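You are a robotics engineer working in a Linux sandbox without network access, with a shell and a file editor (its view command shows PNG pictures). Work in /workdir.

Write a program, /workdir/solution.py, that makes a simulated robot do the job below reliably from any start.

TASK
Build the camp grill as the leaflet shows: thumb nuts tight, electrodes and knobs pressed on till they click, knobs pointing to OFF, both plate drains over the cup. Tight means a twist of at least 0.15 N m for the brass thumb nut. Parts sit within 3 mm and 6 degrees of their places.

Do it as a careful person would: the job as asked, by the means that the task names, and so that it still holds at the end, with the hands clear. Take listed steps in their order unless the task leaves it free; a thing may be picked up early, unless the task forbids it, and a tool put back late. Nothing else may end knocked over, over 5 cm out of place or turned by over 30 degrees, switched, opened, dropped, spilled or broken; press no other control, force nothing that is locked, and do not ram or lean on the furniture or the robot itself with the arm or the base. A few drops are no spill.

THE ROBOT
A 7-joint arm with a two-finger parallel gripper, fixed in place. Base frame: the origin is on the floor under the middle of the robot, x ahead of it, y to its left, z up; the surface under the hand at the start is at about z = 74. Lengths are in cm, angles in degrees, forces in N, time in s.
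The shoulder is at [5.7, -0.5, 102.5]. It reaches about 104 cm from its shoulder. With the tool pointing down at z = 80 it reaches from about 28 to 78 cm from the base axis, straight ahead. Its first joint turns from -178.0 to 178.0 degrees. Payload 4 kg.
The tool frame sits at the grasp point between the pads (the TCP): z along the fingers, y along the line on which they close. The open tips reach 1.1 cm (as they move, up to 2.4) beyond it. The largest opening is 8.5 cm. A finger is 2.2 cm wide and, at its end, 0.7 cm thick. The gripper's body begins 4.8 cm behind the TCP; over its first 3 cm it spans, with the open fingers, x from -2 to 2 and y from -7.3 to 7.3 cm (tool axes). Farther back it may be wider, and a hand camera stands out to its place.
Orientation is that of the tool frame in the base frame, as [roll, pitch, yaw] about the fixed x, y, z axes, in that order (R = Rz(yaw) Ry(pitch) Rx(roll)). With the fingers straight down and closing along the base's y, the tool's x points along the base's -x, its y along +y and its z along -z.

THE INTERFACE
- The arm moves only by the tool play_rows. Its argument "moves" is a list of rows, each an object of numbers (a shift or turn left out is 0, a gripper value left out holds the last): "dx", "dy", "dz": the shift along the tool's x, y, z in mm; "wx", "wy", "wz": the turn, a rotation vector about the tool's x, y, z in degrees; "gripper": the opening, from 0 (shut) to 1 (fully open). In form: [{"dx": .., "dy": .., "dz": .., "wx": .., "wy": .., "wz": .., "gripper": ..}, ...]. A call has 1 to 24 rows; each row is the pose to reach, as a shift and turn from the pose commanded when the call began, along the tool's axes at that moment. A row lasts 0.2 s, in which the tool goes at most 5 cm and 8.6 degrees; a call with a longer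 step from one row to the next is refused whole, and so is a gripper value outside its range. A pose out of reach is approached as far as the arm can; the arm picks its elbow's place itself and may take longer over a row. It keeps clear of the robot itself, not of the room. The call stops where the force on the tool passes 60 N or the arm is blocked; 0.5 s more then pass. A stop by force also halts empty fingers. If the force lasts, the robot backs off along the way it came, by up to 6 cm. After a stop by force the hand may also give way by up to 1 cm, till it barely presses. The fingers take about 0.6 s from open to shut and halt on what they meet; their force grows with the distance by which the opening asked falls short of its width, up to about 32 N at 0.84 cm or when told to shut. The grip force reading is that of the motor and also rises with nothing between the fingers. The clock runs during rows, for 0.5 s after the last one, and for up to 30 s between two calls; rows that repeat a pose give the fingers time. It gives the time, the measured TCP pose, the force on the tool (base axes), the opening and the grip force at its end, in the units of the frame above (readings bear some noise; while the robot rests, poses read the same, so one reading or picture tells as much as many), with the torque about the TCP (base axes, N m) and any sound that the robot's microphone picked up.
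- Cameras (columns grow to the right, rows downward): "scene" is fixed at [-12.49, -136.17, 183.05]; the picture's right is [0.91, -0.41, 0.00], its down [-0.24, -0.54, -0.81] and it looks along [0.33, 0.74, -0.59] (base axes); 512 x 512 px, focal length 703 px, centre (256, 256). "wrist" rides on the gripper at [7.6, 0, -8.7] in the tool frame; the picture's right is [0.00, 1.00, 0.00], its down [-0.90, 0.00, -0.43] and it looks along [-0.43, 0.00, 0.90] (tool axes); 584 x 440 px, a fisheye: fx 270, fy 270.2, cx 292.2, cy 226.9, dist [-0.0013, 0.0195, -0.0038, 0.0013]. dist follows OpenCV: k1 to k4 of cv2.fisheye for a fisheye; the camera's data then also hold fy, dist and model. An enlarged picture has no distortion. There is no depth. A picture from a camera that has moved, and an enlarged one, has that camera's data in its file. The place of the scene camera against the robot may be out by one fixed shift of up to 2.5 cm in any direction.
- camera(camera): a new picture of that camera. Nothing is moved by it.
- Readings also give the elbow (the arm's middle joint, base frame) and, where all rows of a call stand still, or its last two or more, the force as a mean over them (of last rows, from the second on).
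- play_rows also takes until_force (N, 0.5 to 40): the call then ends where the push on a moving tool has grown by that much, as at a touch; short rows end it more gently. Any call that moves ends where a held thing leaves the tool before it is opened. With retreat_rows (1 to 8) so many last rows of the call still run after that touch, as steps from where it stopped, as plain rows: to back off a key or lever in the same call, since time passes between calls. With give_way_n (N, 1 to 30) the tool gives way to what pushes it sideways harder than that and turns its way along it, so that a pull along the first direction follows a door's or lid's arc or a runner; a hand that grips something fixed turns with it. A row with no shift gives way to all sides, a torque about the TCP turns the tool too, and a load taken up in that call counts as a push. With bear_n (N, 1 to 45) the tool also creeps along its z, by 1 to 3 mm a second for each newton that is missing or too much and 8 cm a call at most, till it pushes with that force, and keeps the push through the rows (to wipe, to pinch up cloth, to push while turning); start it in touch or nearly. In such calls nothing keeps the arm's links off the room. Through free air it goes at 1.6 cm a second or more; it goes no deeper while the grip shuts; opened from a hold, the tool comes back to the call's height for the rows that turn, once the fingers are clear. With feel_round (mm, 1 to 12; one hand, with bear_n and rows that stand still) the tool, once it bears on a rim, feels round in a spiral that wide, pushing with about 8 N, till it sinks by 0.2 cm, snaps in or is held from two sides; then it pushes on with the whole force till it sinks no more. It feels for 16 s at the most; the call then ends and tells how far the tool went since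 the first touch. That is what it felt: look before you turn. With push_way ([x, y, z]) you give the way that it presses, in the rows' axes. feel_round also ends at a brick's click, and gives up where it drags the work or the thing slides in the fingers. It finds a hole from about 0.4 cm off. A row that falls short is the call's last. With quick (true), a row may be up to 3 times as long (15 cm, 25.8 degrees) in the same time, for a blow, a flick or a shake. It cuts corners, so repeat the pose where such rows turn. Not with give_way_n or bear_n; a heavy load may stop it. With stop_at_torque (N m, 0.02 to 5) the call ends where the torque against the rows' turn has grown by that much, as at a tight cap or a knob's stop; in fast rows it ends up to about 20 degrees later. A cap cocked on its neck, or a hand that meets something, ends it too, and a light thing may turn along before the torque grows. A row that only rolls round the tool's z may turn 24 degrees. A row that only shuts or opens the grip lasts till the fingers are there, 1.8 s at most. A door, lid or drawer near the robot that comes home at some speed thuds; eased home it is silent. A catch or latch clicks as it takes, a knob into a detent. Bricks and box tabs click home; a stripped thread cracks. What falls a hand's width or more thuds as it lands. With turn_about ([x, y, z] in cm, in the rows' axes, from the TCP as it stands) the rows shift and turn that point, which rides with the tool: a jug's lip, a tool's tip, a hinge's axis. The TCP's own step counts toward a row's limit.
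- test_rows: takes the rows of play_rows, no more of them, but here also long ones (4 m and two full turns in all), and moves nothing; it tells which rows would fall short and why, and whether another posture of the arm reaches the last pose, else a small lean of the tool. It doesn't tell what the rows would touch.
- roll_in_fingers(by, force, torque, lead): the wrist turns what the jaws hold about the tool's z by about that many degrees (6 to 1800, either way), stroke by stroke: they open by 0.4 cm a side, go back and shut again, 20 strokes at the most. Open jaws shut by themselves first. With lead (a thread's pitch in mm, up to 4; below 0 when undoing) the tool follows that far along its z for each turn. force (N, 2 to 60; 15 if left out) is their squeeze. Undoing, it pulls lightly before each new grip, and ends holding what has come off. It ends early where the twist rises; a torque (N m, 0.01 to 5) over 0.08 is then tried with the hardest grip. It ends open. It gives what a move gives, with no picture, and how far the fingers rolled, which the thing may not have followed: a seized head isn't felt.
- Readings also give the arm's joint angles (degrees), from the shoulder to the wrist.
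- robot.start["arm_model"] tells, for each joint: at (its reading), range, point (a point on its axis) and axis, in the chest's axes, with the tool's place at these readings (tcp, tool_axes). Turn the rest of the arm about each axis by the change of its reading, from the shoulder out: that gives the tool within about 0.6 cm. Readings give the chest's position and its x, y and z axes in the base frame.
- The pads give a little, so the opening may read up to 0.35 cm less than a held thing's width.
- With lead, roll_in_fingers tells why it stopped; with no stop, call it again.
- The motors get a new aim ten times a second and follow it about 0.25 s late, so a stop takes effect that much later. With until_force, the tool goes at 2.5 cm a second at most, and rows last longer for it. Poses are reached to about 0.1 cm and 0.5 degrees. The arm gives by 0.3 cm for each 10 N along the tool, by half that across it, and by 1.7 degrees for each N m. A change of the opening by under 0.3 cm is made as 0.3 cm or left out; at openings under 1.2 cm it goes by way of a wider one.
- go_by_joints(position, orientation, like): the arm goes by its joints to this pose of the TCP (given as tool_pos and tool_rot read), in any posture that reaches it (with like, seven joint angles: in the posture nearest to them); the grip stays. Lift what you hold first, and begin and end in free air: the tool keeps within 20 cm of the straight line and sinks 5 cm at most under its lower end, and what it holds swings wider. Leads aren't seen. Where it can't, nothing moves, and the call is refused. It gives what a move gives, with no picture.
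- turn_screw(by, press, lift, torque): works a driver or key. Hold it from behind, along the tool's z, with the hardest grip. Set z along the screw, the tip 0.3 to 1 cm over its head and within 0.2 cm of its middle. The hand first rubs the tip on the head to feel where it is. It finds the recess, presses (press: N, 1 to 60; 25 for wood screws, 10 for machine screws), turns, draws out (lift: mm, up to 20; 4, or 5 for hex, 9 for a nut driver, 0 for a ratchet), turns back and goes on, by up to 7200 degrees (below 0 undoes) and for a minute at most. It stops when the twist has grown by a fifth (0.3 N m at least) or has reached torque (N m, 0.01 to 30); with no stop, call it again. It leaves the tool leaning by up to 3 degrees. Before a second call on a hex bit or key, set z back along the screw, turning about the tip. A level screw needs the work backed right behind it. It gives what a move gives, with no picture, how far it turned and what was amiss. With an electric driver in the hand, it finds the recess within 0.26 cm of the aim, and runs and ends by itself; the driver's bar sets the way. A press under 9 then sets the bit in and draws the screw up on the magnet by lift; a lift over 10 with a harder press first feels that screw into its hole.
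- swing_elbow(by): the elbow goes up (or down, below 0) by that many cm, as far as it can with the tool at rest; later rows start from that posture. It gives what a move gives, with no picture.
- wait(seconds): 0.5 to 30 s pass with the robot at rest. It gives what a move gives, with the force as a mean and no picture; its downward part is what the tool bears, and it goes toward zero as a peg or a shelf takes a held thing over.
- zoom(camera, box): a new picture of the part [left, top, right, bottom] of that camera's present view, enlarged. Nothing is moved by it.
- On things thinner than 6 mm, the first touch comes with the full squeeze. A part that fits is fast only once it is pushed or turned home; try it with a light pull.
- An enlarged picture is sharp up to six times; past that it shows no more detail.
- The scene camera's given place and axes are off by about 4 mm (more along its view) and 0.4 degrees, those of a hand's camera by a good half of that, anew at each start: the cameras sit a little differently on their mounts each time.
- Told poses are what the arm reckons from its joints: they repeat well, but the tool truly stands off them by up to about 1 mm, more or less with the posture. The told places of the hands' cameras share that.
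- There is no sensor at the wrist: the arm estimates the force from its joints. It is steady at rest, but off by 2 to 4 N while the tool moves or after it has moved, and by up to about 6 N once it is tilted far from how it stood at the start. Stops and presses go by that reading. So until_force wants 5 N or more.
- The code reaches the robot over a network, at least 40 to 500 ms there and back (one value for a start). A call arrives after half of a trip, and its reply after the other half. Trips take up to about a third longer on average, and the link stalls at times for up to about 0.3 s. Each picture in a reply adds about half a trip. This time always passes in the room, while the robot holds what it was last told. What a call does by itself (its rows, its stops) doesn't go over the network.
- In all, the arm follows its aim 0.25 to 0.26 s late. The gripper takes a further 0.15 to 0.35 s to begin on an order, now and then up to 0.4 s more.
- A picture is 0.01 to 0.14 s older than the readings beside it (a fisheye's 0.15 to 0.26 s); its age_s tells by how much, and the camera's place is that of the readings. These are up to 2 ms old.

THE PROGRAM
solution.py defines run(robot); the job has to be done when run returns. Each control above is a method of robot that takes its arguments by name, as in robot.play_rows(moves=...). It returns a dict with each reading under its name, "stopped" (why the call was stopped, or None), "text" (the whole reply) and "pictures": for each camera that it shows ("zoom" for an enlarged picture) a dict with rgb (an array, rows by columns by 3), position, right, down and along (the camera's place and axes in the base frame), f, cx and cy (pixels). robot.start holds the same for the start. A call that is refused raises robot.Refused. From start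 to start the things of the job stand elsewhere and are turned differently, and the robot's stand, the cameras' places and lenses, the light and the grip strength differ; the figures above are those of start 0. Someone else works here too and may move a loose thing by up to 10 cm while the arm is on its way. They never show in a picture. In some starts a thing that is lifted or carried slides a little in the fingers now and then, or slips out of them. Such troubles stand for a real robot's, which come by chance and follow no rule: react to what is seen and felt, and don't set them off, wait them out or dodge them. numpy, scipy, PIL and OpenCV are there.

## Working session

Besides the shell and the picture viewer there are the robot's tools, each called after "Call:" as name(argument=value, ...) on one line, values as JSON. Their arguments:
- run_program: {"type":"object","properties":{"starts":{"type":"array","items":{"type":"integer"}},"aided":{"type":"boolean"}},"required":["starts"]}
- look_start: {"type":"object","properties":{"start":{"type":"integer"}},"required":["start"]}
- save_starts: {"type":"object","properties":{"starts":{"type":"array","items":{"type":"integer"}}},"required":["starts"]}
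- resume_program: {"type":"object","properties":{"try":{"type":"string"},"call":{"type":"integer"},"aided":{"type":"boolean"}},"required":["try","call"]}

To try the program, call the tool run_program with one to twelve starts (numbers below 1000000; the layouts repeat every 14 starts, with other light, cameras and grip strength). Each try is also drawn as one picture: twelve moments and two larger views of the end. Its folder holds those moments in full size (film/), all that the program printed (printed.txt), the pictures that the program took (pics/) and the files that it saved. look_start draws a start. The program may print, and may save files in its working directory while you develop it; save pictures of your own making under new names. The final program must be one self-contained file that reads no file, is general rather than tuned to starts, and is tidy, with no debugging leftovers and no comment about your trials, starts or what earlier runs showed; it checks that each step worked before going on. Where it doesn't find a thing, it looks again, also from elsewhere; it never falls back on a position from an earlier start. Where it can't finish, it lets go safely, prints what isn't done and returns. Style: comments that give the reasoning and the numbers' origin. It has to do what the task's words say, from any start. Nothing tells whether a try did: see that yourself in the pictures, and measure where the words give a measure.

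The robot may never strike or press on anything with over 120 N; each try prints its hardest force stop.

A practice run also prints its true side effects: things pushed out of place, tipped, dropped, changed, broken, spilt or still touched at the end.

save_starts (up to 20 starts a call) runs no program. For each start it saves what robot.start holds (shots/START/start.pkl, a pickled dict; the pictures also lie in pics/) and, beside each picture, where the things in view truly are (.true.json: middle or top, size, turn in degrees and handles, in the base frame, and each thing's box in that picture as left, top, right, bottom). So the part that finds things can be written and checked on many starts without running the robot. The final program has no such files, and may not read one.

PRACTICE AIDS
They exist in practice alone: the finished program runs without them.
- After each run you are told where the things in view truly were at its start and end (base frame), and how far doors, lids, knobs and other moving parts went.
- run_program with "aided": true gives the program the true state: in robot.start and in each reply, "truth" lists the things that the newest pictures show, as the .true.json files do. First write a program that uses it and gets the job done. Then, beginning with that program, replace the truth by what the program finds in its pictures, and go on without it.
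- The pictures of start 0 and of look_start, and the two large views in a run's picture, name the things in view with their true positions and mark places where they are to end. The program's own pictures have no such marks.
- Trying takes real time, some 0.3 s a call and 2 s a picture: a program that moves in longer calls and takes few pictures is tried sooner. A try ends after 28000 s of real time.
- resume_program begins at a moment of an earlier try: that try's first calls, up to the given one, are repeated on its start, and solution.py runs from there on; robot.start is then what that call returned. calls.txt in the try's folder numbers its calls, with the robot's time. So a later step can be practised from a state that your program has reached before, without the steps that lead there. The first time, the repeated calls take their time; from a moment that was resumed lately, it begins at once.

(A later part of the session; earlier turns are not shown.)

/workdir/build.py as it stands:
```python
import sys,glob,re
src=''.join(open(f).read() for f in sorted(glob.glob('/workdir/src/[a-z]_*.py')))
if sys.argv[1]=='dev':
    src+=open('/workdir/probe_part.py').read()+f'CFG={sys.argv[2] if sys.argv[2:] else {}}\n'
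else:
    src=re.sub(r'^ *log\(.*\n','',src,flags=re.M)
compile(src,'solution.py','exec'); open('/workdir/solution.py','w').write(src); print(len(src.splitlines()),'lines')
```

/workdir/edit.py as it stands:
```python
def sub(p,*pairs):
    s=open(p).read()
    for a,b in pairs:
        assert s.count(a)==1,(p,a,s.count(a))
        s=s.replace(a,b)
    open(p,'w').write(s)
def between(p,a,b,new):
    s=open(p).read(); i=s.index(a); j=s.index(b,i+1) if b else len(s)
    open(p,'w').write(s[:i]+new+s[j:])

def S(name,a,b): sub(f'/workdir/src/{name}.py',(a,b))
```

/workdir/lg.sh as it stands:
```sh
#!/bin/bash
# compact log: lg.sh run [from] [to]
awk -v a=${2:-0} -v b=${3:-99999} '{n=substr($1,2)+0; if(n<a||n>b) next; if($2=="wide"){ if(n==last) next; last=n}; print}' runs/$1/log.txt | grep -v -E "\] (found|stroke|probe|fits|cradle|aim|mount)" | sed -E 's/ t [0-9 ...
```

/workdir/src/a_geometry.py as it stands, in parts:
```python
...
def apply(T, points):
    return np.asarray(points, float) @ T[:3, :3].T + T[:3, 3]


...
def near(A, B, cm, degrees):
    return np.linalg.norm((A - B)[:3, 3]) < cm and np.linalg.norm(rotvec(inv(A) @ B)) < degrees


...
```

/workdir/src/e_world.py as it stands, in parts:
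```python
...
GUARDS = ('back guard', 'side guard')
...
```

View /workdir/runs/037_start54/o0448_3_flatplate.jpg

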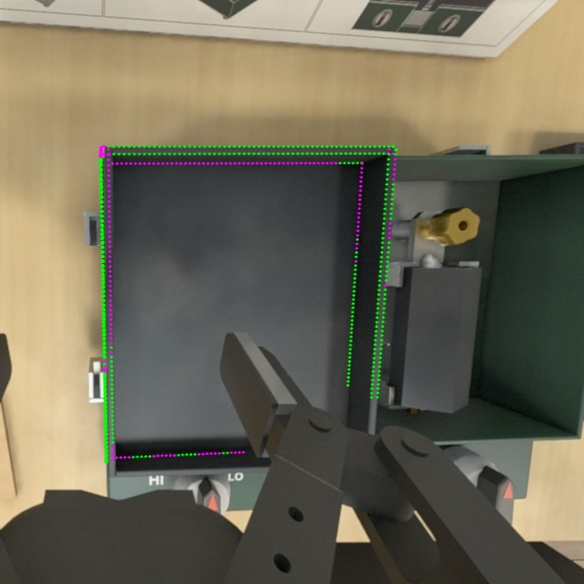

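```bash
cd /workdir && cat > e6.py <<'E'
from edit import *
S('i_job', """        # A guard is seen less exactly, and leans; but it is either down in both clips, or 2 cm higher at one end at least.
        return near(goal, T, 1.1, 7) and abs(T[2, 3] - goal[2, 3]) < 0.55 if thing.kind in GUARDS else near(goal, T, 0.33, 5)
""", """        # The black sheets are seen less exactly; but a guard that misses a clip is 2 cm high at that end, and a plate on its foot 0.8 cm.
        risen = (apply(T, thing.shape.corners) - apply(goal, thing.shape.corners))[:, 2]
        if thing.kind in GUARDS:
            return near(goal, T, 1.1, 7) and abs(risen.mean()) < 0.55
        return near(goal, T, 0.6, 4) and risen.max() < 0.62 if 'plate' in thing.kind else near(goal, T, 0.33, 5)
""")
E
PYTHONPATH=.:$PYTHONPATH python3 e6.py; grep "check" runs/03[567]*/log.txt | grep -v -E "plate" | sed -E 's/runs.03._start//; s/.log.txt//; s/check //; s/ guard/guard/' | tr -d '()' | python3 -c "
import sys,numpy as np,collections
D=collections.defaultdict(list)
for l in sys.stdin:
    w=l.split(); D[w[1]].append([float(x) for x in w[2:]])
np.set_printoptions(precision=2,suppress=True,linewidth=150)
for k,v in D.items():
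    v=np.array(v); print(k,len(v),'mean',v.mean(0),'max',np.abs(v).max(0)[:6],'norm',np.linalg.norm(v[:,:3],axis=1).max().round(2),np.linalg.norm(v[:,3:6],axis=1).max().round(1),'minshown',v[:,6].min())
"
```

```text
burner 36 mean [-0.01  0.01 -0.05 -0.06  0.05  0.05  0.6 ] max [0.08 0.08 0.08 0.71 1.24 0.34] norm 0.11 1.2 minshown 0.48
tent 35 mean [ 0.01  0.04  0.07  0.25 -0.02 -0.05  0.67] max [0.07 0.23 0.35 3.67 0.42 0.38] norm 0.42 3.7 minshown 0.51
knob 34 mean [-0.01 -0.01 -0.   -0.41 -0.05 -0.18  0.66] max [0.11 0.07 0.08 0.93 0.54 1.82] norm 0.12 1.9 minshown 0.6
cup 17 mean [-0.02 -0.04 -0.05 -0.49  0.    0.04  0.7 ] max [0.07 0.09 0.12 1.03 0.28 0.54] norm 0.14 1.2 minshown 0.63
backguard 17 mean [ 0.06 -0.03  0.1  -2.09  0.05  0.09  0.82] max [0.15 0.21 0.28 5.29 0.39 0.57] norm 0.29 5.3 minshown 0.73
sideguard 34 mean [0.04 0.03 0.07 0.13 0.16 0.02 0.81] max [0.24 0.33 0.21 4.52 0.76 0.56] norm 0.33 4.5 minshown 0.6
```

```bash
cd /workdir && grep "check tent" runs/03[567]*/log.txt | sed -E 's/runs.03._start//; s/.log.txt//; s/check //' | tr -d '()' | awk '$5>0.13||$4>0.12'; grep -A3 "check tent" runs/03[567]*/log.txt | grep -B1 -A2 "0.35)" | cut -c1-170
```

```text
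40:[324] tent 0.01 0.23 0.35 3.67 0.14 0.32 0.70
49:[325] tent -0.02 0.13 0.11 -1.62 -0.17 0.10 0.73
runs/035_start40/log.txt-[308] fits (0.73) (1)
runs/035_start40/log.txt-[308] inspect tent (0.03 -0.02 0.00) (0.00 0.00 -0.35) 0.73
--
runs/035_start40/log.txt:[324] check tent (0.01 0.23 0.35) (3.67 0.14 0.32) 0.70
runs/035_start40/log.txt-[324] take tent (0) (22.96 40.24 81.02 -1.13 -3.49 -19.88) -> (23.03 40.17 80.67 0.00 0.00 -20.27)
runs/035_start40/log.txt-[326] fits (0.68) (1)
--
--
runs/035_start40/log.txt:[341] check tent (-0.01 0.02 0.09) (0.50 -0.00 -0.35) 0.62
runs/035_start40/log.txt-[341] take knob (3) (-45.76 39.60 78.21 0.00 0.00 -29.79) -> (50.53 41.62 84.06 0.00 0.00 132.23)
runs/035_start40/log.txt-[344] fits (0.63 0.48) (1 1)
```

```bash
cd /workdir && cp -r src src_v5 && python3 build.py dev "{'*':('23456789','23456789')}"
```

```text
2632 lines
```

Call:
run_program(starts=[17,18,22,25], aided=true)

```text
start 17: the program ran to its end; ended at 2825 s after 1257 calls; force stops 0; side effects: none; picture: runs/038_start17/film.png
truly, at the start (base frame, cm): green fire box middle [43.6, 23.7, 77.7], turned -93.0 degrees; burner tube middle [33.8, 53.9, 75.5], turned 173.0 degrees; heat tent middle [30.9, 1.1, 75.1], turned -96.0 degrees; flat cooking plate middle [56.0, 52.1, 75.3], turned -103.0 degrees; burner tube middle [24.7, 25.5, 74.9], turned -14.0 degrees; heat tent middle [29.7, -9.0, 75.1], turned -68.0 degrees; ribbed cooking plate middle [49.0, -4.2, 75.3], turned -96.0 degrees; side wind guard middle [38.5, 78.4, 78.6], turned -17.0 degrees; side wind guard middle [37.5, 75.1, 78.6], turned -17.0 degrees; back wind guard middle [36.4, 71.8, 78.6], turned -17.0 degrees; drip cup middle [25.9, 62.2, 75.8], turned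 167.0 degrees; brass thumb nut middle [63.3, 9.9, 75.0], turned -58.0 degrees; spark electrode middle [25.2, -18.8, 74.6], turned -135.0 degrees; grey gas knob middle [43.7, -32.2, 75.4], turned 123.0 degrees; brass thumb nut middle [50.2, -17.8, 75.0], turned 152.0 degrees; spark electrode middle [71.0, -2.3, 74.6], turned 93.0 degrees
truly, at the end (base frame, cm): green fire box middle [43.6, 23.7, 77.7], turned -93.0 degrees; flat cooking plate middle [45.9, 31.3, 82.1], turned -93.0 degrees; heat tent middle [29.7, -9.0, 75.1], turned -68.0 degrees; ribbed cooking plate middle [45.1, 15.9, 82.1], turned -93.0 degrees; side wind guard middle [46.8, 39.4, 82.0], turned 177.0 degrees; side wind guard middle [45.3, 7.8, 82.0], turned 177.0 degrees; drip cup middle [34.7, 24.2, 79.2], turned 87.0 degrees; grey gas knob middle [33.4, 15.0, 81.2], turned -92.0 degrees; grey gas knob middle [34.3, 33.4, 81.2], turned -92.0 degrees; guard block middle [37.5, 74.7, 75.0], turned -107.0 degrees; burner block middle [30.7, 57.4, 74.7], turned -137.0 degrees
[584] TROUBLE the hand cannot get at the tent t 1280.00 z 85.52 F (-4.30 -2.70 -
[630] TROUBLE the hand cannot get at the tent t 1409.50 z 85.38 F (-2.10 -2.30 -
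[676] TROUBLE the hand cannot get at the tent t 1543.50 z 85.54 F (-0.20 -2.30 -
GAVE UP heat tents on their saddles the hand cannot get at the tent
[1093] TROUBLE the arm was stopped on its way: stopped in row 3: the held thing 
[1192] TROUBLE the arm was stopped on its way: stopped in row 4: the held thing 
calls 1257 real 3127 cpu 588

start 18: the program ran to its end; ended at 4048 s after 1651 calls; force stops 0; side effects: none; picture: runs/038_start18/film.png
truly, at the start (base frame, cm): green fire box middle [43.0, 15.0, 77.7], turned -90.0 degrees; burner tube middle [29.0, 40.8, 75.5], turned 177.0 degrees; heat tent middle [45.1, -14.4, 75.1], turned -148.0 degrees; flat cooking plate middle [52.7, 44.5, 75.3], turned -94.0 degrees; burner tube middle [34.0, 40.5, 75.5], turned 177.0 degrees; heat tent middle [31.3, -15.1, 75.1], turned 117.0 degrees; ribbed cooking plate middle [69.2, -30.1, 75.3], turned 127.0 degrees; side wind guard middle [43.6, 63.6, 78.6], turned 7.0 degrees; side wind guard middle [44.0, 60.1, 78.6], turned 7.0 degrees; back wind guard middle [44.5, 56.6, 78.6], turned 7.0 degrees; drip cup middle [42.3, 71.1, 75.8], turned 158.0 degrees; brass thumb nut middle [32.5, -32.2, 75.0], turned -133.0 degrees; spark electrode middle [36.3, -5.7, 74.6], turned 97.0 degrees; grey gas knob middle [29.4, -25.4, 75.4], turned 29.0 degrees; brass thumb nut middle [53.0, -11.4, 75.0], turned -14.0 degrees; spark electrode middle [57.0, -4.8, 74.6], turned 129.0 degrees
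truly, at the end (base frame, cm): green fire box middle [42.8, 14.5, 77.7], turned -91.0 degrees; burner tube middle [26.9, 41.0, 75.5], turned -160.0 degrees; flat cooking plate middle [44.9, 22.2, 82.1], turned -92.0 degrees; ribbed cooking plate middle [44.5, 6.7, 82.1], turned -91.0 degrees; side wind guard middle [45.7, 30.2, 82.0], turned 179.0 degrees; side wind guard middle [46.8, 5.6, 82.4], turned -93.0 degrees; back wind guard middle [55.1, 14.1, 82.0], turned -91.0 degrees; drip cup middle [33.8, 14.7, 79.2], turned 89.0 degrees; grey gas knob middle [33.3, 23.9, 81.2], turned -91.0 degrees; grey gas knob middle [32.9, 5.5, 81.2], turned -92.0 degrees; leaflet middle [75.7, 23.5, 87.3], turned -88.0 degrees
[100] TROUBLE the hand cannot get at the burner t 286.60 z 83.63 F (1.80 0.00 0.
[146] TROUBLE the hand cannot get at the burner t 425.60 z 82.69 F (1.10 0.70 -1
[194] TROUBLE the hand cannot get at the burner t 577.80 z 83.02 F (0.40 0.50 -2
GAVE UP burners on their studs the hand cannot get at the burner
[606] TROUBLE the fingers missed the electrode t 1501.80 z 79.71 F (1.70 1.90 4.
[619] TROUBLE the fingers met something on their way to the electrode t 1529.90 
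[632] TROUBLE the fingers met something on their way to the electrode t 1558.20 
GAVE UP electrodes clicked in the fingers met something on their way to the electrode
[818] TROUBLE the knob is not where it was t 1967.80 z 85.24 F (0.90 1.20 0.10) 
[826] TROUBLE the knob is not where it was t 1978.00 z 83.79 F (0.60 -0.80 0.10)
[1043] TROUBLE the fingers met something on their way to the ribbed plate t 2448
[1208] TROUBLE the side guard is not where it was t 2829.30 z 90.34 F (1.40 1.00
[1316] TROUBLE the hand cannot get at the side guard t 3140.70 z 88.18 F (0.90 -
[1413] TROUBLE the side guard is not where it was t 3376.00 z 90.20 F (1.10 0.70
[1546] TROUBLE the hand cannot get at the side guard t 3738.50 z 88.65 F (1.20 -
[1648] TROUBLE the hand cannot get at the side guard t 4040.60 z 88.78 F (2.00 1
GAVE UP wind guards in their clips the hand cannot get at the side guard
calls 1651 real 4243 cpu 896

start 22: the program ran to its end; ended at 4370 s after 1655 calls; force stops 0; side effects: none; picture: runs/038_start22/film.png
truly, at the start (base frame, cm): green fire box middle [49.9, -1.1, 77.7], turned -92.0 degrees; burner tube middle [47.3, 30.2, 74.9], turned -171.0 degrees; heat tent middle [37.0, -29.8, 75.1], turned -24.0 degrees; flat cooking plate middle [60.8, 27.7, 75.3], turned 177.0 degrees; burner tube middle [38.9, 30.8, 75.5], turned -172.0 degrees; heat tent middle [49.6, -53.5, 75.1], turned 178.0 degrees; ribbed cooking plate middle [53.1, -30.8, 75.3], turned -88.0 degrees; side wind guard middle [52.5, 48.2, 78.6], turned 0.0 degrees; side wind guard middle [52.5, 44.7, 78.6], turned 0.0 degrees; back wind guard middle [52.5, 41.2, 78.6], turned 0.0 degrees; drip cup middle [54.0, 57.2, 75.8], turned -93.0 degrees; brass thumb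 nut middle [69.2, -26.5, 75.0], turned -17.0 degrees; spark electrode middle [62.0, -47.2, 74.6], turned 179.0 degrees; grey gas knob middle [67.5, -36.4, 75.4], turned 92.0 degrees; brass thumb nut middle [80.9, -39.7, 75.0], turned 101.0 degrees; spark electrode middle [66.2, -12.7, 74.6], turned -150.0 degrees
truly, at the end (base frame, cm): green fire box middle [49.9, -1.0, 77.7], turned -92.0 degrees; flat cooking plate middle [51.9, 6.6, 82.1], turned -92.0 degrees; burner tube middle [48.5, 20.2, 74.9], turned 77.0 degrees; ribbed cooking plate middle [51.6, -8.8, 82.1], turned -92.0 degrees; side wind guard middle [52.9, 15.0, 82.0], turned -2.0 degrees; side wind guard middle [51.9, -16.9, 82.0], turned 178.0 degrees; back wind guard middle [61.7, -1.4, 82.0], turned -92.0 degrees; drip cup middle [41.0, -0.8, 79.2], turned -92.0 degrees; grey gas knob middle [40.4, 8.5, 81.2], turned -92.0 degrees; grey gas knob middle [39.9, -9.9, 81.2], turned -91.0 degrees; leaflet middle [86.0, 4.5, 87.3], turned -88.0 degrees; electrode block middle [46.9, -42.6, 74.9], turned -91.0 degrees
[184] TROUBLE the fingers missed the burner t 482.00 z 75.86 F (0.80 0.30 2.00) 
[192] TROUBLE the burner is not where it was t 495.60 z 86.67 F (1.70 1.00 0.60)
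[212] TROUBLE the burner is not where it was t 549.30 z 88.27 F (1.50 0.40 1.30)
GAVE UP burners on their studs the burner is not where it was
[535] TROUBLE the nut does not get tight t 1361.70 z 81.82 F (0.70 0.80 1.80) Tz
[933] TROUBLE the hand cannot get at the tent t 2388.30 z 86.83 F (-0.30 0.60 -0
[981] TROUBLE the hand cannot get at the tent t 2542.60 z 86.28 F (0.30 0.00 -0.
[1032] TROUBLE the hand cannot get at the tent t 2702.10 z 86.36 F (0.30 0.70 -0
GAVE UP heat tents on their saddles the hand cannot get at the tent
calls 1655 real 4206 cpu 801

start 25: the program ran to its end; ended at 2925 s after 1232 calls; force stops 0; side effects: none; picture: runs/038_start25/film.png
truly, at the start (base frame, cm): green fire box middle [54.1, 22.8, 77.7], turned -179.0 degrees; burner tube middle [33.4, 14.8, 74.9], turned 4.0 degrees; heat tent middle [35.3, 1.0, 75.1], turned -84.0 degrees; flat cooking plate middle [53.2, 46.6, 75.3], turned 85.0 degrees; burner tube middle [37.3, 47.4, 75.5], turned -173.0 degrees; heat tent middle [42.2, -33.5, 75.1], turned 68.0 degrees; ribbed cooking plate middle [54.0, -10.4, 75.3], turned -87.0 degrees; side wind guard middle [44.0, 67.1, 78.6], turned 11.0 degrees; side wind guard middle [44.6, 63.7, 78.6], turned 11.0 degrees; back wind guard middle [45.3, 60.2, 78.6], turned 11.0 degrees; drip cup middle [58.6, 72.6, 75.8], turned 79.0 degrees; brass thumb nut middle [55.7, 5.3, 75.0], turned 149.0 degrees; spark electrode middle [63.3, -32.1, 74.6], turned 134.0 degrees; grey gas knob middle [35.5, -11.3, 75.4], turned -130.0 degrees; brass thumb nut middle [36.9, -19.9, 75.0], turned -43.0 degrees; spark electrode middle [67.8, 1.0, 74.6], turned 144.0 degrees
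truly, at the end (base frame, cm): green fire box middle [54.1, 22.8, 77.7], turned -179.0 degrees; flat cooking plate middle [61.8, 21.2, 82.1], turned -178.0 degrees; ribbed cooking plate middle [46.5, 20.8, 82.1], turned -179.0 degrees; side wind guard middle [69.9, 20.8, 82.0], turned -89.0 degrees; side wind guard middle [38.1, 20.0, 82.0], turned -89.0 degrees; back wind guard middle [54.4, 10.6, 82.0], turned -179.0 degrees; drip cup middle [53.9, 31.8, 79.2], turned -179.0 degrees; grey gas knob middle [63.0, 32.7, 81.2], turned -179.0 degrees; grey gas knob middle [44.6, 32.3, 81.2], turned -179.0 degrees; leaflet middle [84.9, 20.2, 87.3], turned -96.0 degrees
[774] TROUBLE the hand cannot get at the cup t 1817.10 z 87.97 F (-0.30 -0.30 0.
[1203] TROUBLE the hand cannot get at the side guard t 2855.50 z 79.03 F (-0.30 
calls 1232 real 3138 cpu 573
```

```bash
cd /workdir; cat src/h_fallen.py
```

```text
# ---------------------------------------------------------------- setting a fallen part right

def across(point, width, axis=EZ, step=10):
    """Pinches on a round part, all about its axis."""
    return [(point, rot(axis, turn) @ EX, width, 0) for turn in range(0, 180, step)]


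# Where a part can be pinched, however it lies: the middle between the pads, the closing line, the width, and a cost.
PINCHES = {
    'nut': across((0, 0, 1.35), 2.27, step=30) + [((0, 0, 1.0), EZ, 2.0, 1)],
    'knob': across((0, 0, 0.5), 3.82) + [((0, 0, 2.25), EX, 1.14, 1), ((0, 0, 1.375), EZ, 2.75, 1)],
    'electrode': across((0, 0, 0.85), 1.3) + [((0, 0, 0.35), EZ, 3.3, 3)],
    'burner': [(*pinch[:3], abs(y + 0.9) / 2) for y in (-0.9, -3.5, 1.8, -6) for pinch in across((0, y, 0), 1.8, EY)],
    'tent': [pinch for y in (0, -2, 2, -3.8, 3.8) for pinch in [((0, y, 0.6), EX, 4.82, abs(y) / 2)] +
             [((s * 2.31, y, 0.4), EX, 0.2, 3 + abs(y) / 2) for s in (-1, 1)] + [((s * 1.2, y, 1.51), (s * 0.41, 0, 0.91), 0.2, 3) for s in (-1, 1)]],
    'cup': [((0, 0, z), axis, width, abs(z - 1.8)) for z in (1.8, 2.6, 1.0) for axis, width in ((EX, 5.6), (EY, 3.8))] +
           [(s * half * axis + 2.8 * EZ, axis, 0.28, 2) for s in (-1, 1) for axis, half in ((EX, 2.66), (EY, 1.76))],
}
# The ways in which a part can rest: one of its axes and that axis's angle from upright; by how many degrees it may be off when it is
# let go; and how many more moves it then takes till it lies as it came. The hand turns a part by little over a quarter turn in one move.
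RESTS = {
    'nut': [(EZ, 0, 10, 0), (EZ, 90, 15, 1), (EZ, 180, 20, 2)],
    'knob': [(EZ, 0, 35, 0), (EZ, 135, 15, 1.2), (EZ, 90, 8, 1), (EZ, 180, 8, 2)],
    'electrode': [(EZ, 90, 25, 0)],
    'burner': [(EZ, 0, 12, 0), (EY, 0, 1.5, 1), (EY, 90, 10, 2)],
    'tent': [(EZ, 0, 25, 0), (EY, 0, 2.5, 1), (-EY, 0, 2.5, 1), (EZ, 157, 35, 2)],
    'cup': [(EZ, 0, 15, 0), (EZ, 180, 15, 2)] + [(s * axis, 0, 15, 1) for s in (-1, 1) for axis in (EX, EY)],
}
ATTITUDES = np.array([rot(EX, roll) @ hand_down(0) @ rot(EY, lean) for roll in np.arange(-30, 31, 1.5) for lean in np.arange(-45, 61, 1.5)])
MOVE_COST = 20


class Pinch:
    """A grasp made to measure for a part as it lies."""

    def __init__(self, T, width, slack):
        self.pose, self.width, self.gap = T, width, round(min(width + slack, FULL_OPENING), 1)


def steadied(thing):
    """A small part's tilt is seen only to some 6 degrees; so one that is that near to a way of resting is taken to rest so."""
    T = thing.pose
    for axis, tilt, _, _ in RESTS[thing.kind] if thing.shape.radius < 4 else ():
        own = T[:3, :3] @ axis
        if 0 < abs(angle(own, EZ) - tilt) < 8:
            T = turned(T, rot(np.cross(own, EZ), angle(own, EZ) - tilt), thing.middle)
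    # An electrode is round, so any side of it may be taken for its top.
    return T @ flat_pose(0, 0, 0, heading(T[2]) + 90) if thing.kind == 'electrode' else T


def pinches(relief, thing, in_reach):
    """Each way to take a part as it lies, as (cost, pinch), with the pads as far onto it as there is room for."""
    # Rubber pads still hold a round part when they stop an eighth of its width short of its middle.
    fits = sorted(itertools.product((0.9, 0.6, 0.3, 0.1, -0.12), (0, -0.5, 0.5), (0.9, 0.5)), key=lambda x: 2 * abs(x[1]) - 3 * x[0] - 3 * x[2])

    def clear(pinch):
        tool, points = thing.pose @ pinch.pose, np.r_[finger_cloud(pinch.gap), WRIST_CLOUD]
        return relief.above(apply(tool, finger_cloud(round(pinch.width, 1))), 0.0) > 0.03 and \
            all(relief.room(T, pinch.gap) is not None for T in (tool, backed(tool))) and \
            all(thing.shape.gap(apply(pinch.pose, points - back * EZ)).min() > 0.12 for back in np.linspace(0, RUN_UP, 4))

    for (point, axis, width, extra), side in itertools.product(PINCHES.get(thing.kind, ()), (-1, 1)):
        y = side * thing.pose[:3, :3] @ unit(axis)
        down = unit(y[2] * y - EZ)
        for z in [rot(y, lean) @ down for lean in np.arange(-45, 61, 7.5)] if abs(y[2]) < 0.7 else ():
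            R = np.c_[np.cross(y, z), y, z]
            for depth, aside, slack in fits if in_reach(pose(R, thing.middle - tip(width) * z)) else ():
                depth *= min(width, 4) if depth < 0 else 1
                pinch = Pinch(inv(thing.pose) @ pose(R, apply(thing.pose, point) + R @ (aside, 0, depth - tip(width))), width, slack)
                if (depth > 0 or 1 < width < 5) and clear(pinch):
                    yield extra + 2 * abs(aside) + 3 * (1.8 - depth - slack) + 20 * max(0, -depth) + 6 * abs(y[2]) + angle(z, -EZ) / 30, pinch
                    break


@functools.lru_cache(16)
def hand_depths(opening):
    """How far the hand needs room under the TCP in each of the ATTITUDES."""
    return np.maximum(0.1 - (finger_cloud(opening) @ ATTITUDES[:, 2].T).min(0), 2.1 - (WRIST_CLOUD @ ATTITUDES[:, 2].T).min(0))


def best_rest(thing, pinch):
    """How a part that is held so is best set down: the cost, and its pose over the origin. It may have to fall the last 1 cm."""
    ups = ATTITUDES[:, 2] @ pinch.pose[:3, :3].T
    depths = -((thing.shape.corners - pinch.pose[:3, 3]) @ ups.T).min(0)
    fall = (hand_depths(pinch.gap) - depths).clip(0)
    costs = np.full(len(ups), np.inf)
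    for axis, tilt, play, moves in RESTS[thing.kind]:
        off = np.abs(np.degrees(np.arccos((ups @ axis).clip(-1, 1))) - tilt) / play
        costs = np.minimum(costs, np.where((off < 1) & (fall < 1), MOVE_COST * moves + 4 * off + 4 * fall + 3 * (1 + ATTITUDES[:, 2, 2]), np.inf))
    i = costs.argmin()
    T = pose(ATTITUDES[i], (depths[i] + fall[i]) * EZ) @ inv(pinch.pose)
    return costs[i], shifted(T, -apply(T, thing.shape.middle) * (1, 1, 0))


def righting(world, model, thing):
    """A move that gets a fallen part out of where it is and nearer to lying as it came, in a list that is empty if there is none."""
    relief, rng = world.relief(thing), np.random.default_rng(thing.mishaps)
    # After a mishap the costs are shuffled a little, so that the same pinch is not tried over and over.
    taken = sorted(((cost + effort(model, relief, thing.pose @ pinch.pose, pinch.gap) + 2 * thing.mishaps * rng.random(), pinch)
                    for cost, pinch in pinches(relief, thing, lambda tool: model.ease(tool) > 0)), key=lambda x: x[0])
    spots = [flat_pose(*spot, yaw) for spot in bare_spots(world, model, relief, thing) for yaw in range(0, 360, 30)]
    options = [(cost + more, pinch, [spot @ T for spot in spots]) for cost, pinch in taken for more, T in [best_rest(thing, pinch)]]
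    best = np.inf, None, []
    for cost, pinch, ends in sorted(options, key=lambda x: x[0]):
        if cost < best[0] - 1:
            ends = [(effort(model, relief, T @ pinch.pose, pinch.gap), T) for T in ends
                    if T[2, :3] @ pinch.pose[:3, 2] < -0.45 and fits_in(relief, thing.kind, T, 0.4)]
            best = min([best] + [(cost + more, pinch, ends) for more, _ in ends], key=lambda x: x[0])
    _, pinch, ends = best
    if not ends:
        return []
    # It is set down facing such that the hand can also take it for the move after that.
    later, empty = Thing(thing.kind, ends[0][1]), Relief([], world.edge)
    nexts = [] if best_rest(thing, pinch)[0] < MOVE_COST else \
        sorted(((cost + best_rest(later, other)[0], other) for cost, other in pinches(empty, later, lambda tool: True)), key=lambda x: x[0])[:60]
    end = min(ends, key=lambda end: end[0] + min([99] + [cost + effort(model, relief, end[1] @ other.pose, other.gap) for cost, other in nexts]))[1]
    return [Move(pinch, thing.pose, end, None)]


# A guard that lies flat gives the fingers no hold till its top edge juts out over the table's: by 2.6 cm, of which the pads take 2.
# Two fingertips far apart slide it there. They press 1.2 cm behind its middle, and can turn it by 10 degrees in each 2.5 cm.
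FLAT = pose(rot(EX, 90), (0, 4, 0.15))  # the middle over the origin, the top edge toward -y
PRESSES = [pose(hand_down(way), (0, 1.2, 0.3 + tip(FULL_OPENING))) for way in (90, -90)]
TOW_ORIGIN, TOW_STEP, TOW_SIZE = np.array([-60, 1.4, 0]), np.array([2.5, 2.5, 10]), (49, 26, 36)


def laid_flat(world, guard):
    """The pose under a guard's middle that goes with FLAT."""
    return flat_pose(*guard.middle[:2], world.level, heading(guard.pose[:3, 2]) + 90)


def tow_costs(world, model, relief, kind, places):
    """What it costs to slide a guard through each of these places; all is allowed at some price, since it has to start where it lies."""
    def spread(points):
        return points @ places[:, :3, :3].transpose(0, 2, 1) + places[:, None, :3, 3]

    def hits(points, margin):
        return (relief.under(points, margin) > points[..., 2]).mean(1)

    sheet, middles = spread(apply(FLAT, thing_cloud(kind)) + 0.2 * EZ), places[:, :3, 3]
    hand = np.r_[finger_cloud(FULL_OPENING)[::60], WRIST_CLOUD[::20]]
    cramped = np.min([hits(spread(apply(press, hand)), 1.6) for press in PRESSES], axis=0) > 0
    reach = np.linalg.norm(middles - model.column - world.level * EZ, axis=1)
    return 1 + 30 * hits(sheet, 1.6) + 600 * hits(sheet, 0.0) + 30 * cramped + 10 * (abs(reach - 49) - 20).clip(0) + 6 * ~world.on_table(middles, -6)


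def tow(world, model, guard, goal):
    """The hand's poses for the next stretch of a flat guard's cheapest way to the table's edge; none if it cannot be slid so."""
    relief, start = world.relief(guard), laid_flat(world, guard)
    if guard.kind not in GUARDS or (np.percentile(guard.corners[:, 2], (0, 100)) > world.level + np.array([0.4, 2.2])).any():
        return []
    nodes = np.indices(TOW_SIZE).reshape(3, -1).T
    places = np.array([world.edge @ flat_pose(x, y, 0, turn) for x, y, turn in TOW_ORIGIN + TOW_STEP * nodes])
    costs = np.concatenate([tow_costs(world, model, relief, guard.kind, some) for some in np.array_split(places, 20)])
    steps = np.array([step for step in itertools.product((-1, 0, 1), repeat=3) if any(step[:2])])
    onto = np.array([np.ravel_multi_index((nodes + step).T, TOW_SIZE, ('clip', 'clip', 'wrap')) for step in steps]).T
    weights = costs[onto] * np.linalg.norm(steps * (1, 1, 0.7), axis=1)
    first = np.linalg.norm((places - start)[:, :2], axis=(1, 2)).argmin()
    totals, before = dijkstra(csr_matrix((weights.ravel(), onto.ravel(), len(steps) * np.arange(len(nodes) + 1))), True, first, True)
    there, ends = holds(model, relief, guard.kind, goal, True), []
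    for i in np.flatnonzero((nodes[:, 1] == 0) & (abs(wrap(10 * nodes[:, 2])) <= 10)):
        here = holds(model, relief, guard.kind, places[i] @ FLAT, fallen=True)
        ends += [(totals[i] + 4 * (here[k][0] + there[k][0]), i) for k in here if k in there]
    way = [min(ends)[1]] if ends else []
    while way and first not in (way[0], before[way[0]]):
        way.insert(0, before[way[0]])
    # The last few steps are a stretch of their own, so that the guard is seen once more before it gets to the edge.
    way = [start, *places[way if len(way) < 5 else way[:-3][:9]]]
    stretches = [list(itertools.takewhile(lambda T: np.isfinite(effort(model, relief, T, FULL_OPENING)), (T @ press for T in way))) for press in PRESSES]
    stretch = max(stretches, key=len)
    return stretch if len(stretch) > 1 else []


def shove(world, model, thing):
    """For a part that the hand cannot get round: the first and last pose of a stroke with shut fingertips that draws it into the open."""
    relief, whole, rng = world.relief(thing), world.relief(), np.random.default_rng(thing.mishaps)
    points, tips = apply(thing.pose, thing_cloud(thing.kind)), finger_cloud(0.0)
    bearing, presses = heading(thing.middle - model.column), []
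    for point, turn, lean in itertools.product(thing.middle + lattice(0.2 * thing.shape.radius, *[0.6 * thing.shape.radius] * 2, 0),
                                               range(-150, 151, 30), (0, 20, 40)):
        R = rot(EZ, bearing) @ rot(EY, -lean) @ hand_down(turn)
        T = pose(R, point - tip(0) * R[:, 2])
        T = shifted(T, -whole.above(apply(T, tips), 0.0) * EZ)
        if relief.above(apply(T, tips), 0.4) > 0.1 and thing.shape.gap(apply(inv(thing.pose) @ T, tips[tips[:, 2] > 1.5])).min() < 0.3:
            off_middle = np.linalg.norm(point - thing.middle) / thing.shape.radius
            presses.append((8 * off_middle + lean / 10 + effort(model, relief, T, 0.0) + 2 * thing.mishaps * rng.random(), T))
    presses, strokes = [T for cost, T in sorted(presses, key=lambda x: x[0]) if np.isfinite(cost)], []
    sunk = min(0, relief.above(points, 0.0)) - 0.3
    for far, way in itertools.product((2.5, 5, 8, 12), rng.permutation(12) * 30):
        stages = np.outer(np.arange(0.5, far + 0.1, 0.5), towards(way))
        climb = np.ceil(max(0, *(sunk - relief.above(points + by, 0.0) for by in stages)))
        if world.on_table(thing.middle + stages[-1], -4):
            strokes += itertools.islice(((climb, T, stages[-1]) for T in presses[:40]
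                                         if all(np.isfinite(effort(model, relief, shifted(T, by), 0.0)) for by in stages[::-2])), 1)
    strokes = [(T, by) for climb, T, by in strokes if climb == min(stroke[0] for stroke in strokes)]

    def opens_up(by):
        later = Thing(thing.kind, shifted(thing.pose, 0.7 * by))  # it lags behind the fingers
        if thing.kind in GUARDS and tow_costs(world, model, relief, thing.kind, laid_flat(world, later)[None])[0] < 10:
            return True
        return any(pinches(relief, later, lambda tool: model.ease(tool) > 0)) or holds(model, relief, thing.kind, later.pose, fallen=True)

    if not strokes:
        raise Trouble(f'the hand cannot get at the {thing.kind}')
    T, by = next((stroke for stroke in strokes if opens_up(stroke[1])), strokes[-1])
    return [T, shifted(T, by)]
```

```bash
cd /workdir && cat f.sh; W=190 ./lg.sh 038_start17 515 630 | grep -v -E "wide|down|width" | cut -c1-190; ls runs/038_start17 | grep -E "^s0[56]"| tr '\n' ' '
```

```text
#!/bin/bash
grep -v "found\|fits\|  fine\|wide\|truth\| aim \|sight\|in hand\|probe\|stroke\|down \|width" runs/$1/log.txt | awk -F'[][]' -v a=${2:-0} -v b=${3:-9999} '$2>=a && $2<=b' | sed 's/ t [0-9.]* z .*Tz.*w [0-9.]*//; s/(0.00 0.00 0.00)/0/g' | cut -c1-${W:-150}
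[516] == heat tents on their saddles 2
[516] take tent (18) (1.6 26.83 76.42 1.44 11.91 -6.88) -> (22.04 42.09 80.82 5.01 10.9 -24.68)
[518] inspect tent (0.0 0.04 0.0) (0.0 0.0 -0.2) 0.70
[526] DROP 13 18 (45.01 15.79 85.56)
[526] TROUBLE practice drop z 85.53 F (-3.0 -3.2 -1.0) w 0.0  
[534]   truth (((41.8 12.2 78.8) 20)) 
[540]   truth (((41.8 12.2 78.8) 20)) 
[540] examine tent 0.49 (41.68 12.05 78.76) (-0.04 -0.02 -0.01) tilt 20.27
[546]   truth (((41.8 12.2 78.8) 20)) 
[546] examine tent 0.46 (41.68 12.1 78.79) (-0.0 0.04 0.03) tilt 20.27
[550] drawn 0.0 (18.72 37.69 82.76 0.0 0.0 -0.0) (2.17 1.25 0.0) (0.0 0.0 0.0) got (2.07 1.29 -1.17) (-0.0 -0.0 -0.4) z 81.47 F (-2.5 -2.0 3.4) w 0.0  
[557]   truth (((41.8 12.2 78.8) 20)) 
[557] examine tent 0.41 (41.69 12.09 78.79) (-1.02 -0.65 0.59) tilt 20.39
[561] drawn 0.0 (18.7 37.7 82.78 0.0 0.0 0.0) (2.17 1.25 0.0) (0.0 0.0 0.0) got (2.08 1.28 -1.04) (0.0 0.0 0.0) z 81.54 F (-2.1 -2.7 3.1) w 0.0  
[568]   truth (((41.8 12.3 78.8) 20)) 
[568] examine tent 0.37 (41.67 12.17 78.74) (-1.05 -0.55 0.46) tilt 20.30
[572] drawn 0.0 (18.83 37.71 82.67 0.0 0.0 -30.0) (-1.25 2.17 0.0) (0.0 0.0 0.0) got (-0.96 2.15 -0.43) (0.18 -0.65 -0.6) z 82.2 F (2.7 -4.6 5.6) w 0.0  
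[579]   truth (((41.8 12.5 78.8) 20)) 
[579] examine tent 0.41 (41.69 12.39 78.77) (0.47 -0.87 0.25) tilt 20.32
[583] drawn 0.0 (19.13 37.8 82.72 0.0 0.0 -30.0) (2.5 0.0 0.0) (0.0 0.0 0.0) got (2.44 0.07 -0.9) (-0.0 0.0 -0.5) z 81.71 F (-3.0 -3.2 6.9) w 0.0  
[584] TROUBLE the hand cannot get at the tent z 85.52 F (-4.3 -2.7 -0.4) w 0.0  
[592]   truth (((41.8 12.5 78.8) 20)) 
[592] examine tent 0.32 (41.66 12.39 78.81) (-1.25 -0.03 0.49) tilt 20.37
[596] drawn 0.0 (19.15 37.77 82.7 0.0 0.0 30.0) (2.5 0.0 0.0) (0.0 0.0 0.0) got (2.51 -0.02 -0.95) (0.0 0.0 0.0) z 81.53 F (-3.3 -4.9 6.4) w 0.0  
[603]   truth (((41.8 12.5 78.8) 20)) 
[603] examine tent 0.32 (41.69 12.36 78.75) (-1.23 -0.02 0.41) tilt 20.30
[607] drawn 0.0 (19.1 37.79 82.66 0.0 0.0 30.0) (2.5 0.0 0.0) (0.0 0.0 0.0) got (2.4 -0.01 -0.93) (-1.04 -0.29 0.0) z 81.53 F (-4.2 -4.5 7.0) w 0.0  
[614]   truth (((41.8 12.5 78.8) 20)) 
[614] examine tent 0.28 (41.68 12.35 78.73) (-1.22 0.03 0.44) tilt 20.31
[618] drawn 0.0 (18.55 38.82 82.22 0.0 0.0 30.53) (2.17 -1.25 0.0) (0.0 0.0 0.0) got (2.13 -1.24 -1.15) (0.15 -0.13 -0.0) z 80.93 F (-3.2 -1.9 3.2) w 0.0  
[625]   truth (((41.8 12.5 78.8) 20)) 
[625] examine tent 0.28 (41.68 12.35 78.73) (-1.07 0.61 0.58) tilt 20.20
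[629] drawn 0.0 (19.08 37.77 82.33 0.0 0.0 60.0) (2.17 -1.25 0.0) (0.0 0.0 0.0) got (2.09 -1.18 -0.85) (-0.14 0.33 0.1) z 81.58 F (-3.2 -2.4 4.4) w 0.0  
[630] TROUBLE the hand cannot get at the tent z 85.38 F (-2.1 -2.3 -2.3) w 0.0  
s0534_wide.jpg s0540_close.jpg s0546_close.jpg s0557_wide.jpg s0568_wide.jpg s0579_wide.jpg s0592_close.jpg s0603_wide.jpg s0614_wide.jpg s0625_wide.jpg s0638_close.jpg s0649_wide.jpg s0660_wide.jpg s0671_wide.jpg 
```

```bash
cd /workdir && W=200 ./f.sh 038_start22 860 940; cat mont.py | head -20; python3 - <<'E'
import cv2,glob,numpy as np
a=cv2.imread('runs/038_start17/s0546_close.jpg'); fs=sorted(glob.glob('runs/038_start22/s09*close.jpg')); print(fs); b=cv2.imread(fs[0])
w=max(a.shape[1],b.shape[1]); f=lambda x:np.pad(x,((0,0),(0,w-x.shape[1]),(0,0)))
cv2.imwrite('pics/m.jpg',np.r_[f(a),f(b)])
E
```

```text
[860] check tent (-0.05 0.04 0.05) (0.15 0.11 0.02) 0.71
[860] == heat tents on their saddles 1
[860] take tent (16) (-49.84 67.73 76.39 0.00 0.00 137.73) -> (8.39 46.13 80.79 0.00 0.00 -10.12)
[863] inspect tent (-0.04 -0.12 0.00) (0.00 0.00 0.17) 0.65
[872] DROP 23 37 (58.00 -8.35 85.52)
[872] TROUBLE practice drop  
[889] examine tent 0.46 (55.77 -12.13 78.59) (-0.01 -0.02 0.04) tilt 106.59
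[895] examine tent 0.46 (55.79 -12.14 78.55) (0.02 -0.01 -0.04) tilt 106.56
[899] drawn 0.00 (-13.70 51.24 83.60 0.00 0.00 -0.00) (-1.25 2.17 0.00) 0 got (-1.23 2.10 -0.93) (-0.46 -0.20 -0.40)  
[906] examine tent 0.33 (55.78 -12.16 78.38) (0.60 -1.05 0.30) tilt 107.02
[910] drawn 0.00 (-13.72 51.23 83.44 0.00 0.00 60.00) (0.00 2.50 0.00) 0 got (-0.01 2.26 -0.85) (-0.21 -0.22 -0.20)  
[917] examine tent 0.36 (55.79 -12.15 78.57) (0.00 -1.11 0.62) tilt 106.75
[921] drawn 0.00 (-13.70 51.24 83.61 0.00 0.00 -30.00) (-1.25 2.17 0.00) 0 got (-1.15 2.13 -0.73) (0.00 -0.14 0.00)  
[928] examine tent 0.40 (55.78 -12.14 78.56) (0.56 -1.05 0.35) tilt 106.70
[932] drawn 0.00 (-13.69 51.23 83.59 0.00 0.00 -60.00) (0.00 2.50 0.00) 0 got (-0.06 2.59 -0.71) 0  
[933] TROUBLE the hand cannot get at the tent  
import sys
from PIL import Image, ImageDraw
out,cols,size=sys.argv[1],int(sys.argv[2]),int(sys.argv[3]); fs=sys.argv[4:]
ims=[Image.open(f).convert('RGB') for f in fs]
for i,im in enumerate(ims):
    k=size/max(im.size); ims[i]=im.resize((int(im.width*k),int(im.height*k)),Image.LANCZOS)
w=max(i.width for i in ims);h=max(i.height for i in ims)
W=Image.new('RGB',(w*cols,h*((len(ims)+cols-1)//cols)))
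for i,im in enumerate(ims):
    ImageDraw.Draw(im).text((2,2),fs[i].split('/')[-1][:-4],fill=(255,0,255)); W.paste(im,((i%cols)*w,(i//cols)*h))
W.save(out)
['runs/038_start22/s0941_close.jpg', 'runs/038_start22/s0989_close.jpg']
```

View /workdir/pics/m.jpg

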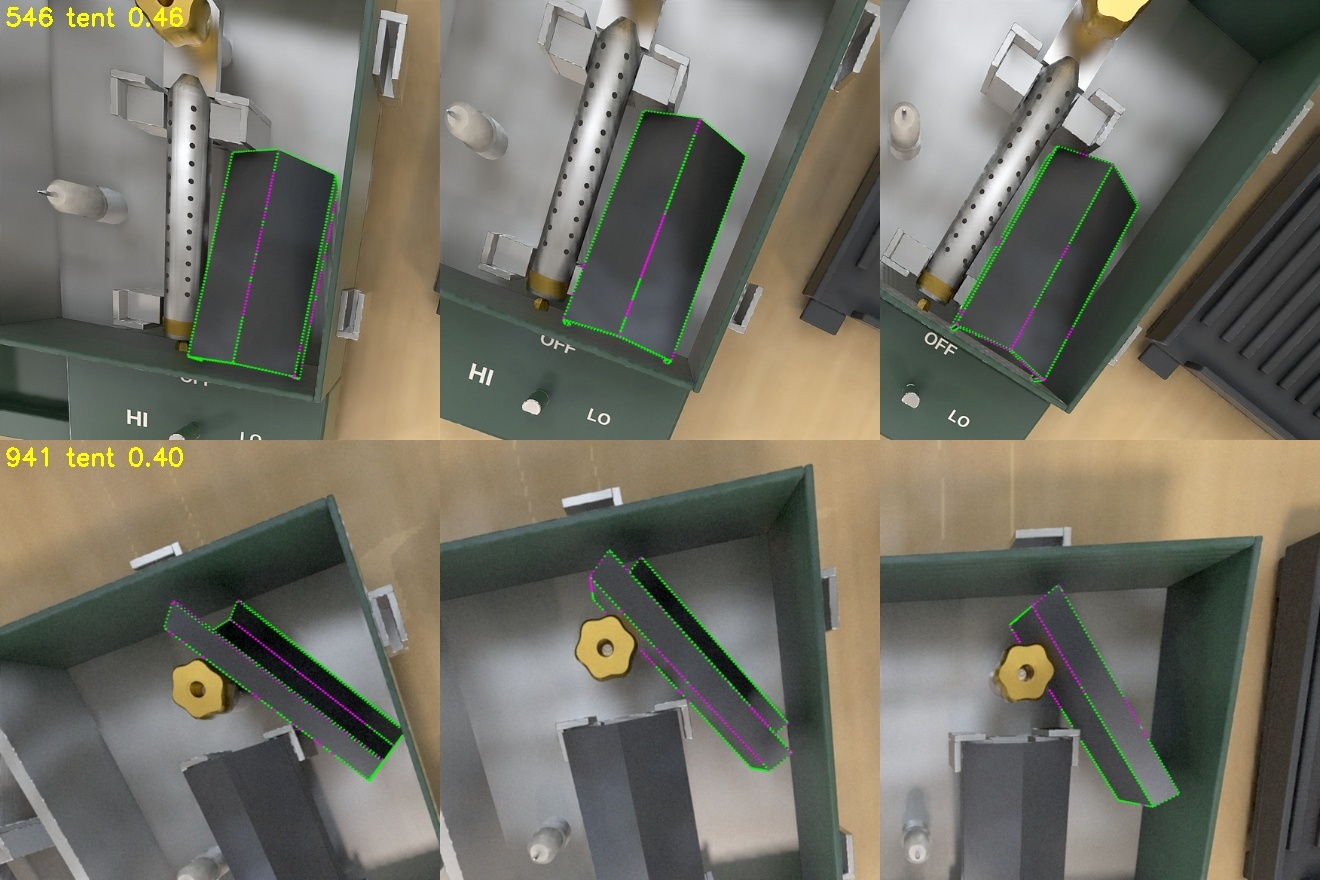

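```bash
cd /workdir && W=170 ./f.sh 038_start18 28 105; W=170 ./f.sh 038_start18 560 640; W=170 ./f.sh 038_start22 95 215; ls runs/038_start18 | grep -E "^s0(0|5|6)"| tr '\n' ' '; ls runs/038_start22 | grep -E "^s0(1|2)"| tr '\n' ' '
```

```text
[28] == burners on their studs 2
[28] take burner (4) (55.60 49.56 77.26 8.96 -6.97 -148.57) -> (10.67 38.91 79.96 2.22 11.79 -10.65)
[31] inspect burner (0.26 0.08 0.10) (1.67 -0.82 -0.63) 0.66
[31] cradle (((36.66 41.92) 0.15) ((31.62 42.19) 0.58))
[40] DROP 26 30 (43.77 7.23 85.72)
[40] TROUBLE practice drop  
[54] examine burner 0.83 (45.99 13.57 76.94) (-0.02 0.24 -0.29) tilt 166.40
[60] examine burner 0.85 (45.98 13.56 77.01) (-0.00 -0.01 0.07) tilt 167.14
[64] drawn 0.00 (15.81 44.54 80.37 0.00 0.00 62.94) (1.25 -2.17 0.00) 0 got (1.19 -1.98 -1.74) (0.29 -0.06 0.20)  
[71] examine burner 0.65 (46.04 13.55 76.98) (-0.54 0.98 0.84) tilt 171.05
[76] drawn 0.00 (16.85 41.84 80.31 0.00 0.00 -118.14) (-1.25 -2.17 0.00) 0 got (-0.61 -1.01 -1.63) (0.38 -0.68 1.00)  
[83] examine burner 0.58 (46.10 13.47 77.00) (0.35 0.41 0.82) tilt 137.20
[87] drawn 0.00 (17.30 40.49 80.34 0.00 0.00 -88.72) (-1.25 -2.17 0.00) 0 got (-0.35 -1.11 -0.79) (0.86 -1.30 -0.01)  
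[94] examine burner 0.70 (46.11 13.45 76.99) (0.15 0.51 0.36) tilt 137.63
[99] drawn 0.00 (17.90 39.13 80.29 0.00 0.00 90.66) (0.00 -2.50 0.00) 0 got (-0.07 -2.54 -0.63) (0.09 0.03 0.10)  
[100] TROUBLE the hand cannot get at the burner  
[560] inspect electrode (0.18 0.01 0.00) (-0.00 0.00 -6.27) 0.64
[570] DROP 31 37 (44.13 10.02 84.06)
[570] TROUBLE practice drop  
[585] examine electrode 0.61 (44.19 11.01 76.90) (-0.27 0.21 -0.44) tilt 90.60
[591] examine electrode 0.72 (44.20 11.02 76.85) (0.01 0.01 -0.04) tilt 90.28
[595] drawn 0.00 (15.94 40.16 79.96 0.00 0.00 60.16) (0.00 -2.50 0.00) 0 got (0.07 -2.60 -0.34) (0.29 -0.48 -0.00)  
[602] examine electrode 0.87 (45.04 10.29 76.81) (0.79 0.56 0.13) tilt 89.77
[602] take fallen electrode Pinch 3.30 (14.08 40.17 79.54 6.76 3.25 -64.32) -> (-26.98 53.64 77.38 0.00 0.00 -3.02) tilt 90.00
[606] TROUBLE the fingers missed the electrode  
[614] examine electrode 0.66 (45.34 10.93 76.80) (0.30 0.64 -0.02) tilt 89.44
[614] take fallen electrode Pinch 3.30 (14.22 40.84 79.46 6.73 3.32 116.25) -> (-3.57 57.61 77.38 0.00 0.00 3.57) tilt 90.00
[619] TROUBLE the fingers met something on their way to the electrode  S
[627] examine electrode 0.71 (45.34 10.92 76.79) (-0.01 -0.01 -0.00) tilt 90.09
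[627] take fallen electrode Pinch 3.30 (14.20 40.84 79.45 6.72 3.33 -63.64) -> (-27.01 54.14 77.38 0.00 0.00 -2.99) tilt 90.00
[632] TROUBLE the fingers met something on their way to the electrode  S
[632] GAVE UP electrodes clicked in the fingers met something on their way to the electrode
[634] == heat tents on their saddles 2
[634] take tent (2) (-30.18 29.91 76.47 -10.13 6.43 57.58) -> (10.37 37.60 80.90 2.45 11.75 -11.77)
[636] inspect tent (-0.06 0.08 0.00) 0 0.79
[103] examine burner 1.01 (34.04 48.10 74.97) (0.04 0.10 -0.81) tilt 9.01
[103] take fallen burner Grasp 1.80 (59.47 54.78 76.99 9.00 -0.57 -1.64) -> (8.57 45.35 80.14 0.00 0.00 -10.29) tilt 0.00
[116] landed -0.00 (0.02 0.03)  S
[120] check burner (-0.04 0.00 -0.07) (-0.30 -0.51 -0.00) 0.55
[120] == burners on their studs 1
[120] take burner (0) (44.22 45.85 77.32 -0.21 3.74 -126.34) -> (-11.01 45.21 79.89 0.00 0.00 9.29)
[123] inspect burner (0.03 -0.12 0.02) (2.58 0.99 0.10) 0.65
[123] cradle (((41.17 32.84) 0.14) ((36.15 32.15) 0.47))
[131] DROP 13 35 (46.02 14.91 85.85)
[131] TROUBLE practice drop  
[174] examine burner 0.22 (26.04 17.28 73.82) (-0.02 0.93 -0.02) tilt 170.81
[180] examine burner 0.26 (26.06 17.05 73.81) (0.03 -0.24 -0.01) tilt 171.06
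[180] take fallen burner Pinch 1.80 (44.34 26.59 75.85 -30.95 -7.62 39.36) -> (-65.54 60.84 77.23 14.65 10.46 -54.46) tilt 160.00
[184] TROUBLE the fingers missed the burner  
[192] examine burner 0.25 (26.05 16.80 73.85) (-0.01 -0.24 0.04) tilt 175.90
[192] TROUBLE the burner is not where it was  
[206] examine burner 0.33 (26.27 24.06 75.44) (0.30 3.75 1.96) tilt 126.12
[212] examine burner 0.16 (26.15 28.77 74.01) (-0.12 4.71 -1.43) tilt 101.28
[212] TROUBLE the burner is not where it was  
[212] GAVE UP burners on their studs the burner is not where it was
[214] == thumb nuts tight 2
[214] take nut (0) (-22.63 68.45 77.48 0.00 0.00 20.48) -> (7.23 52.05 81.68 0.00 0.00 21.05)
s0048_wide.jpg s0054_close.jpg s0060_close.jpg s0071_wide.jpg s0083_wide.jpg s0094_wide.jpg s0502_wide.jpg s0508_close.jpg s0514_close.jpg s0538_close.jpg s0579_wide.jpg s0585_close.jpg s0591_close.jpg s0602_wide.jpg s0614_close.jpg s0627_close.jpg s0653_wide.jpg s0661_close.jpg s0669_close.jpg s0103_close.jpg s0139_wide.jpg s0166_wide.jpg s0174_close.jpg s0180_close.jpg s0192_close.jpg s0200_wide.jpg s0206_close.jpg s0212_close.jpg s0233_wide.jpg s0239_close.jpg s0245_close.jpg s0266_close.jpg 
```

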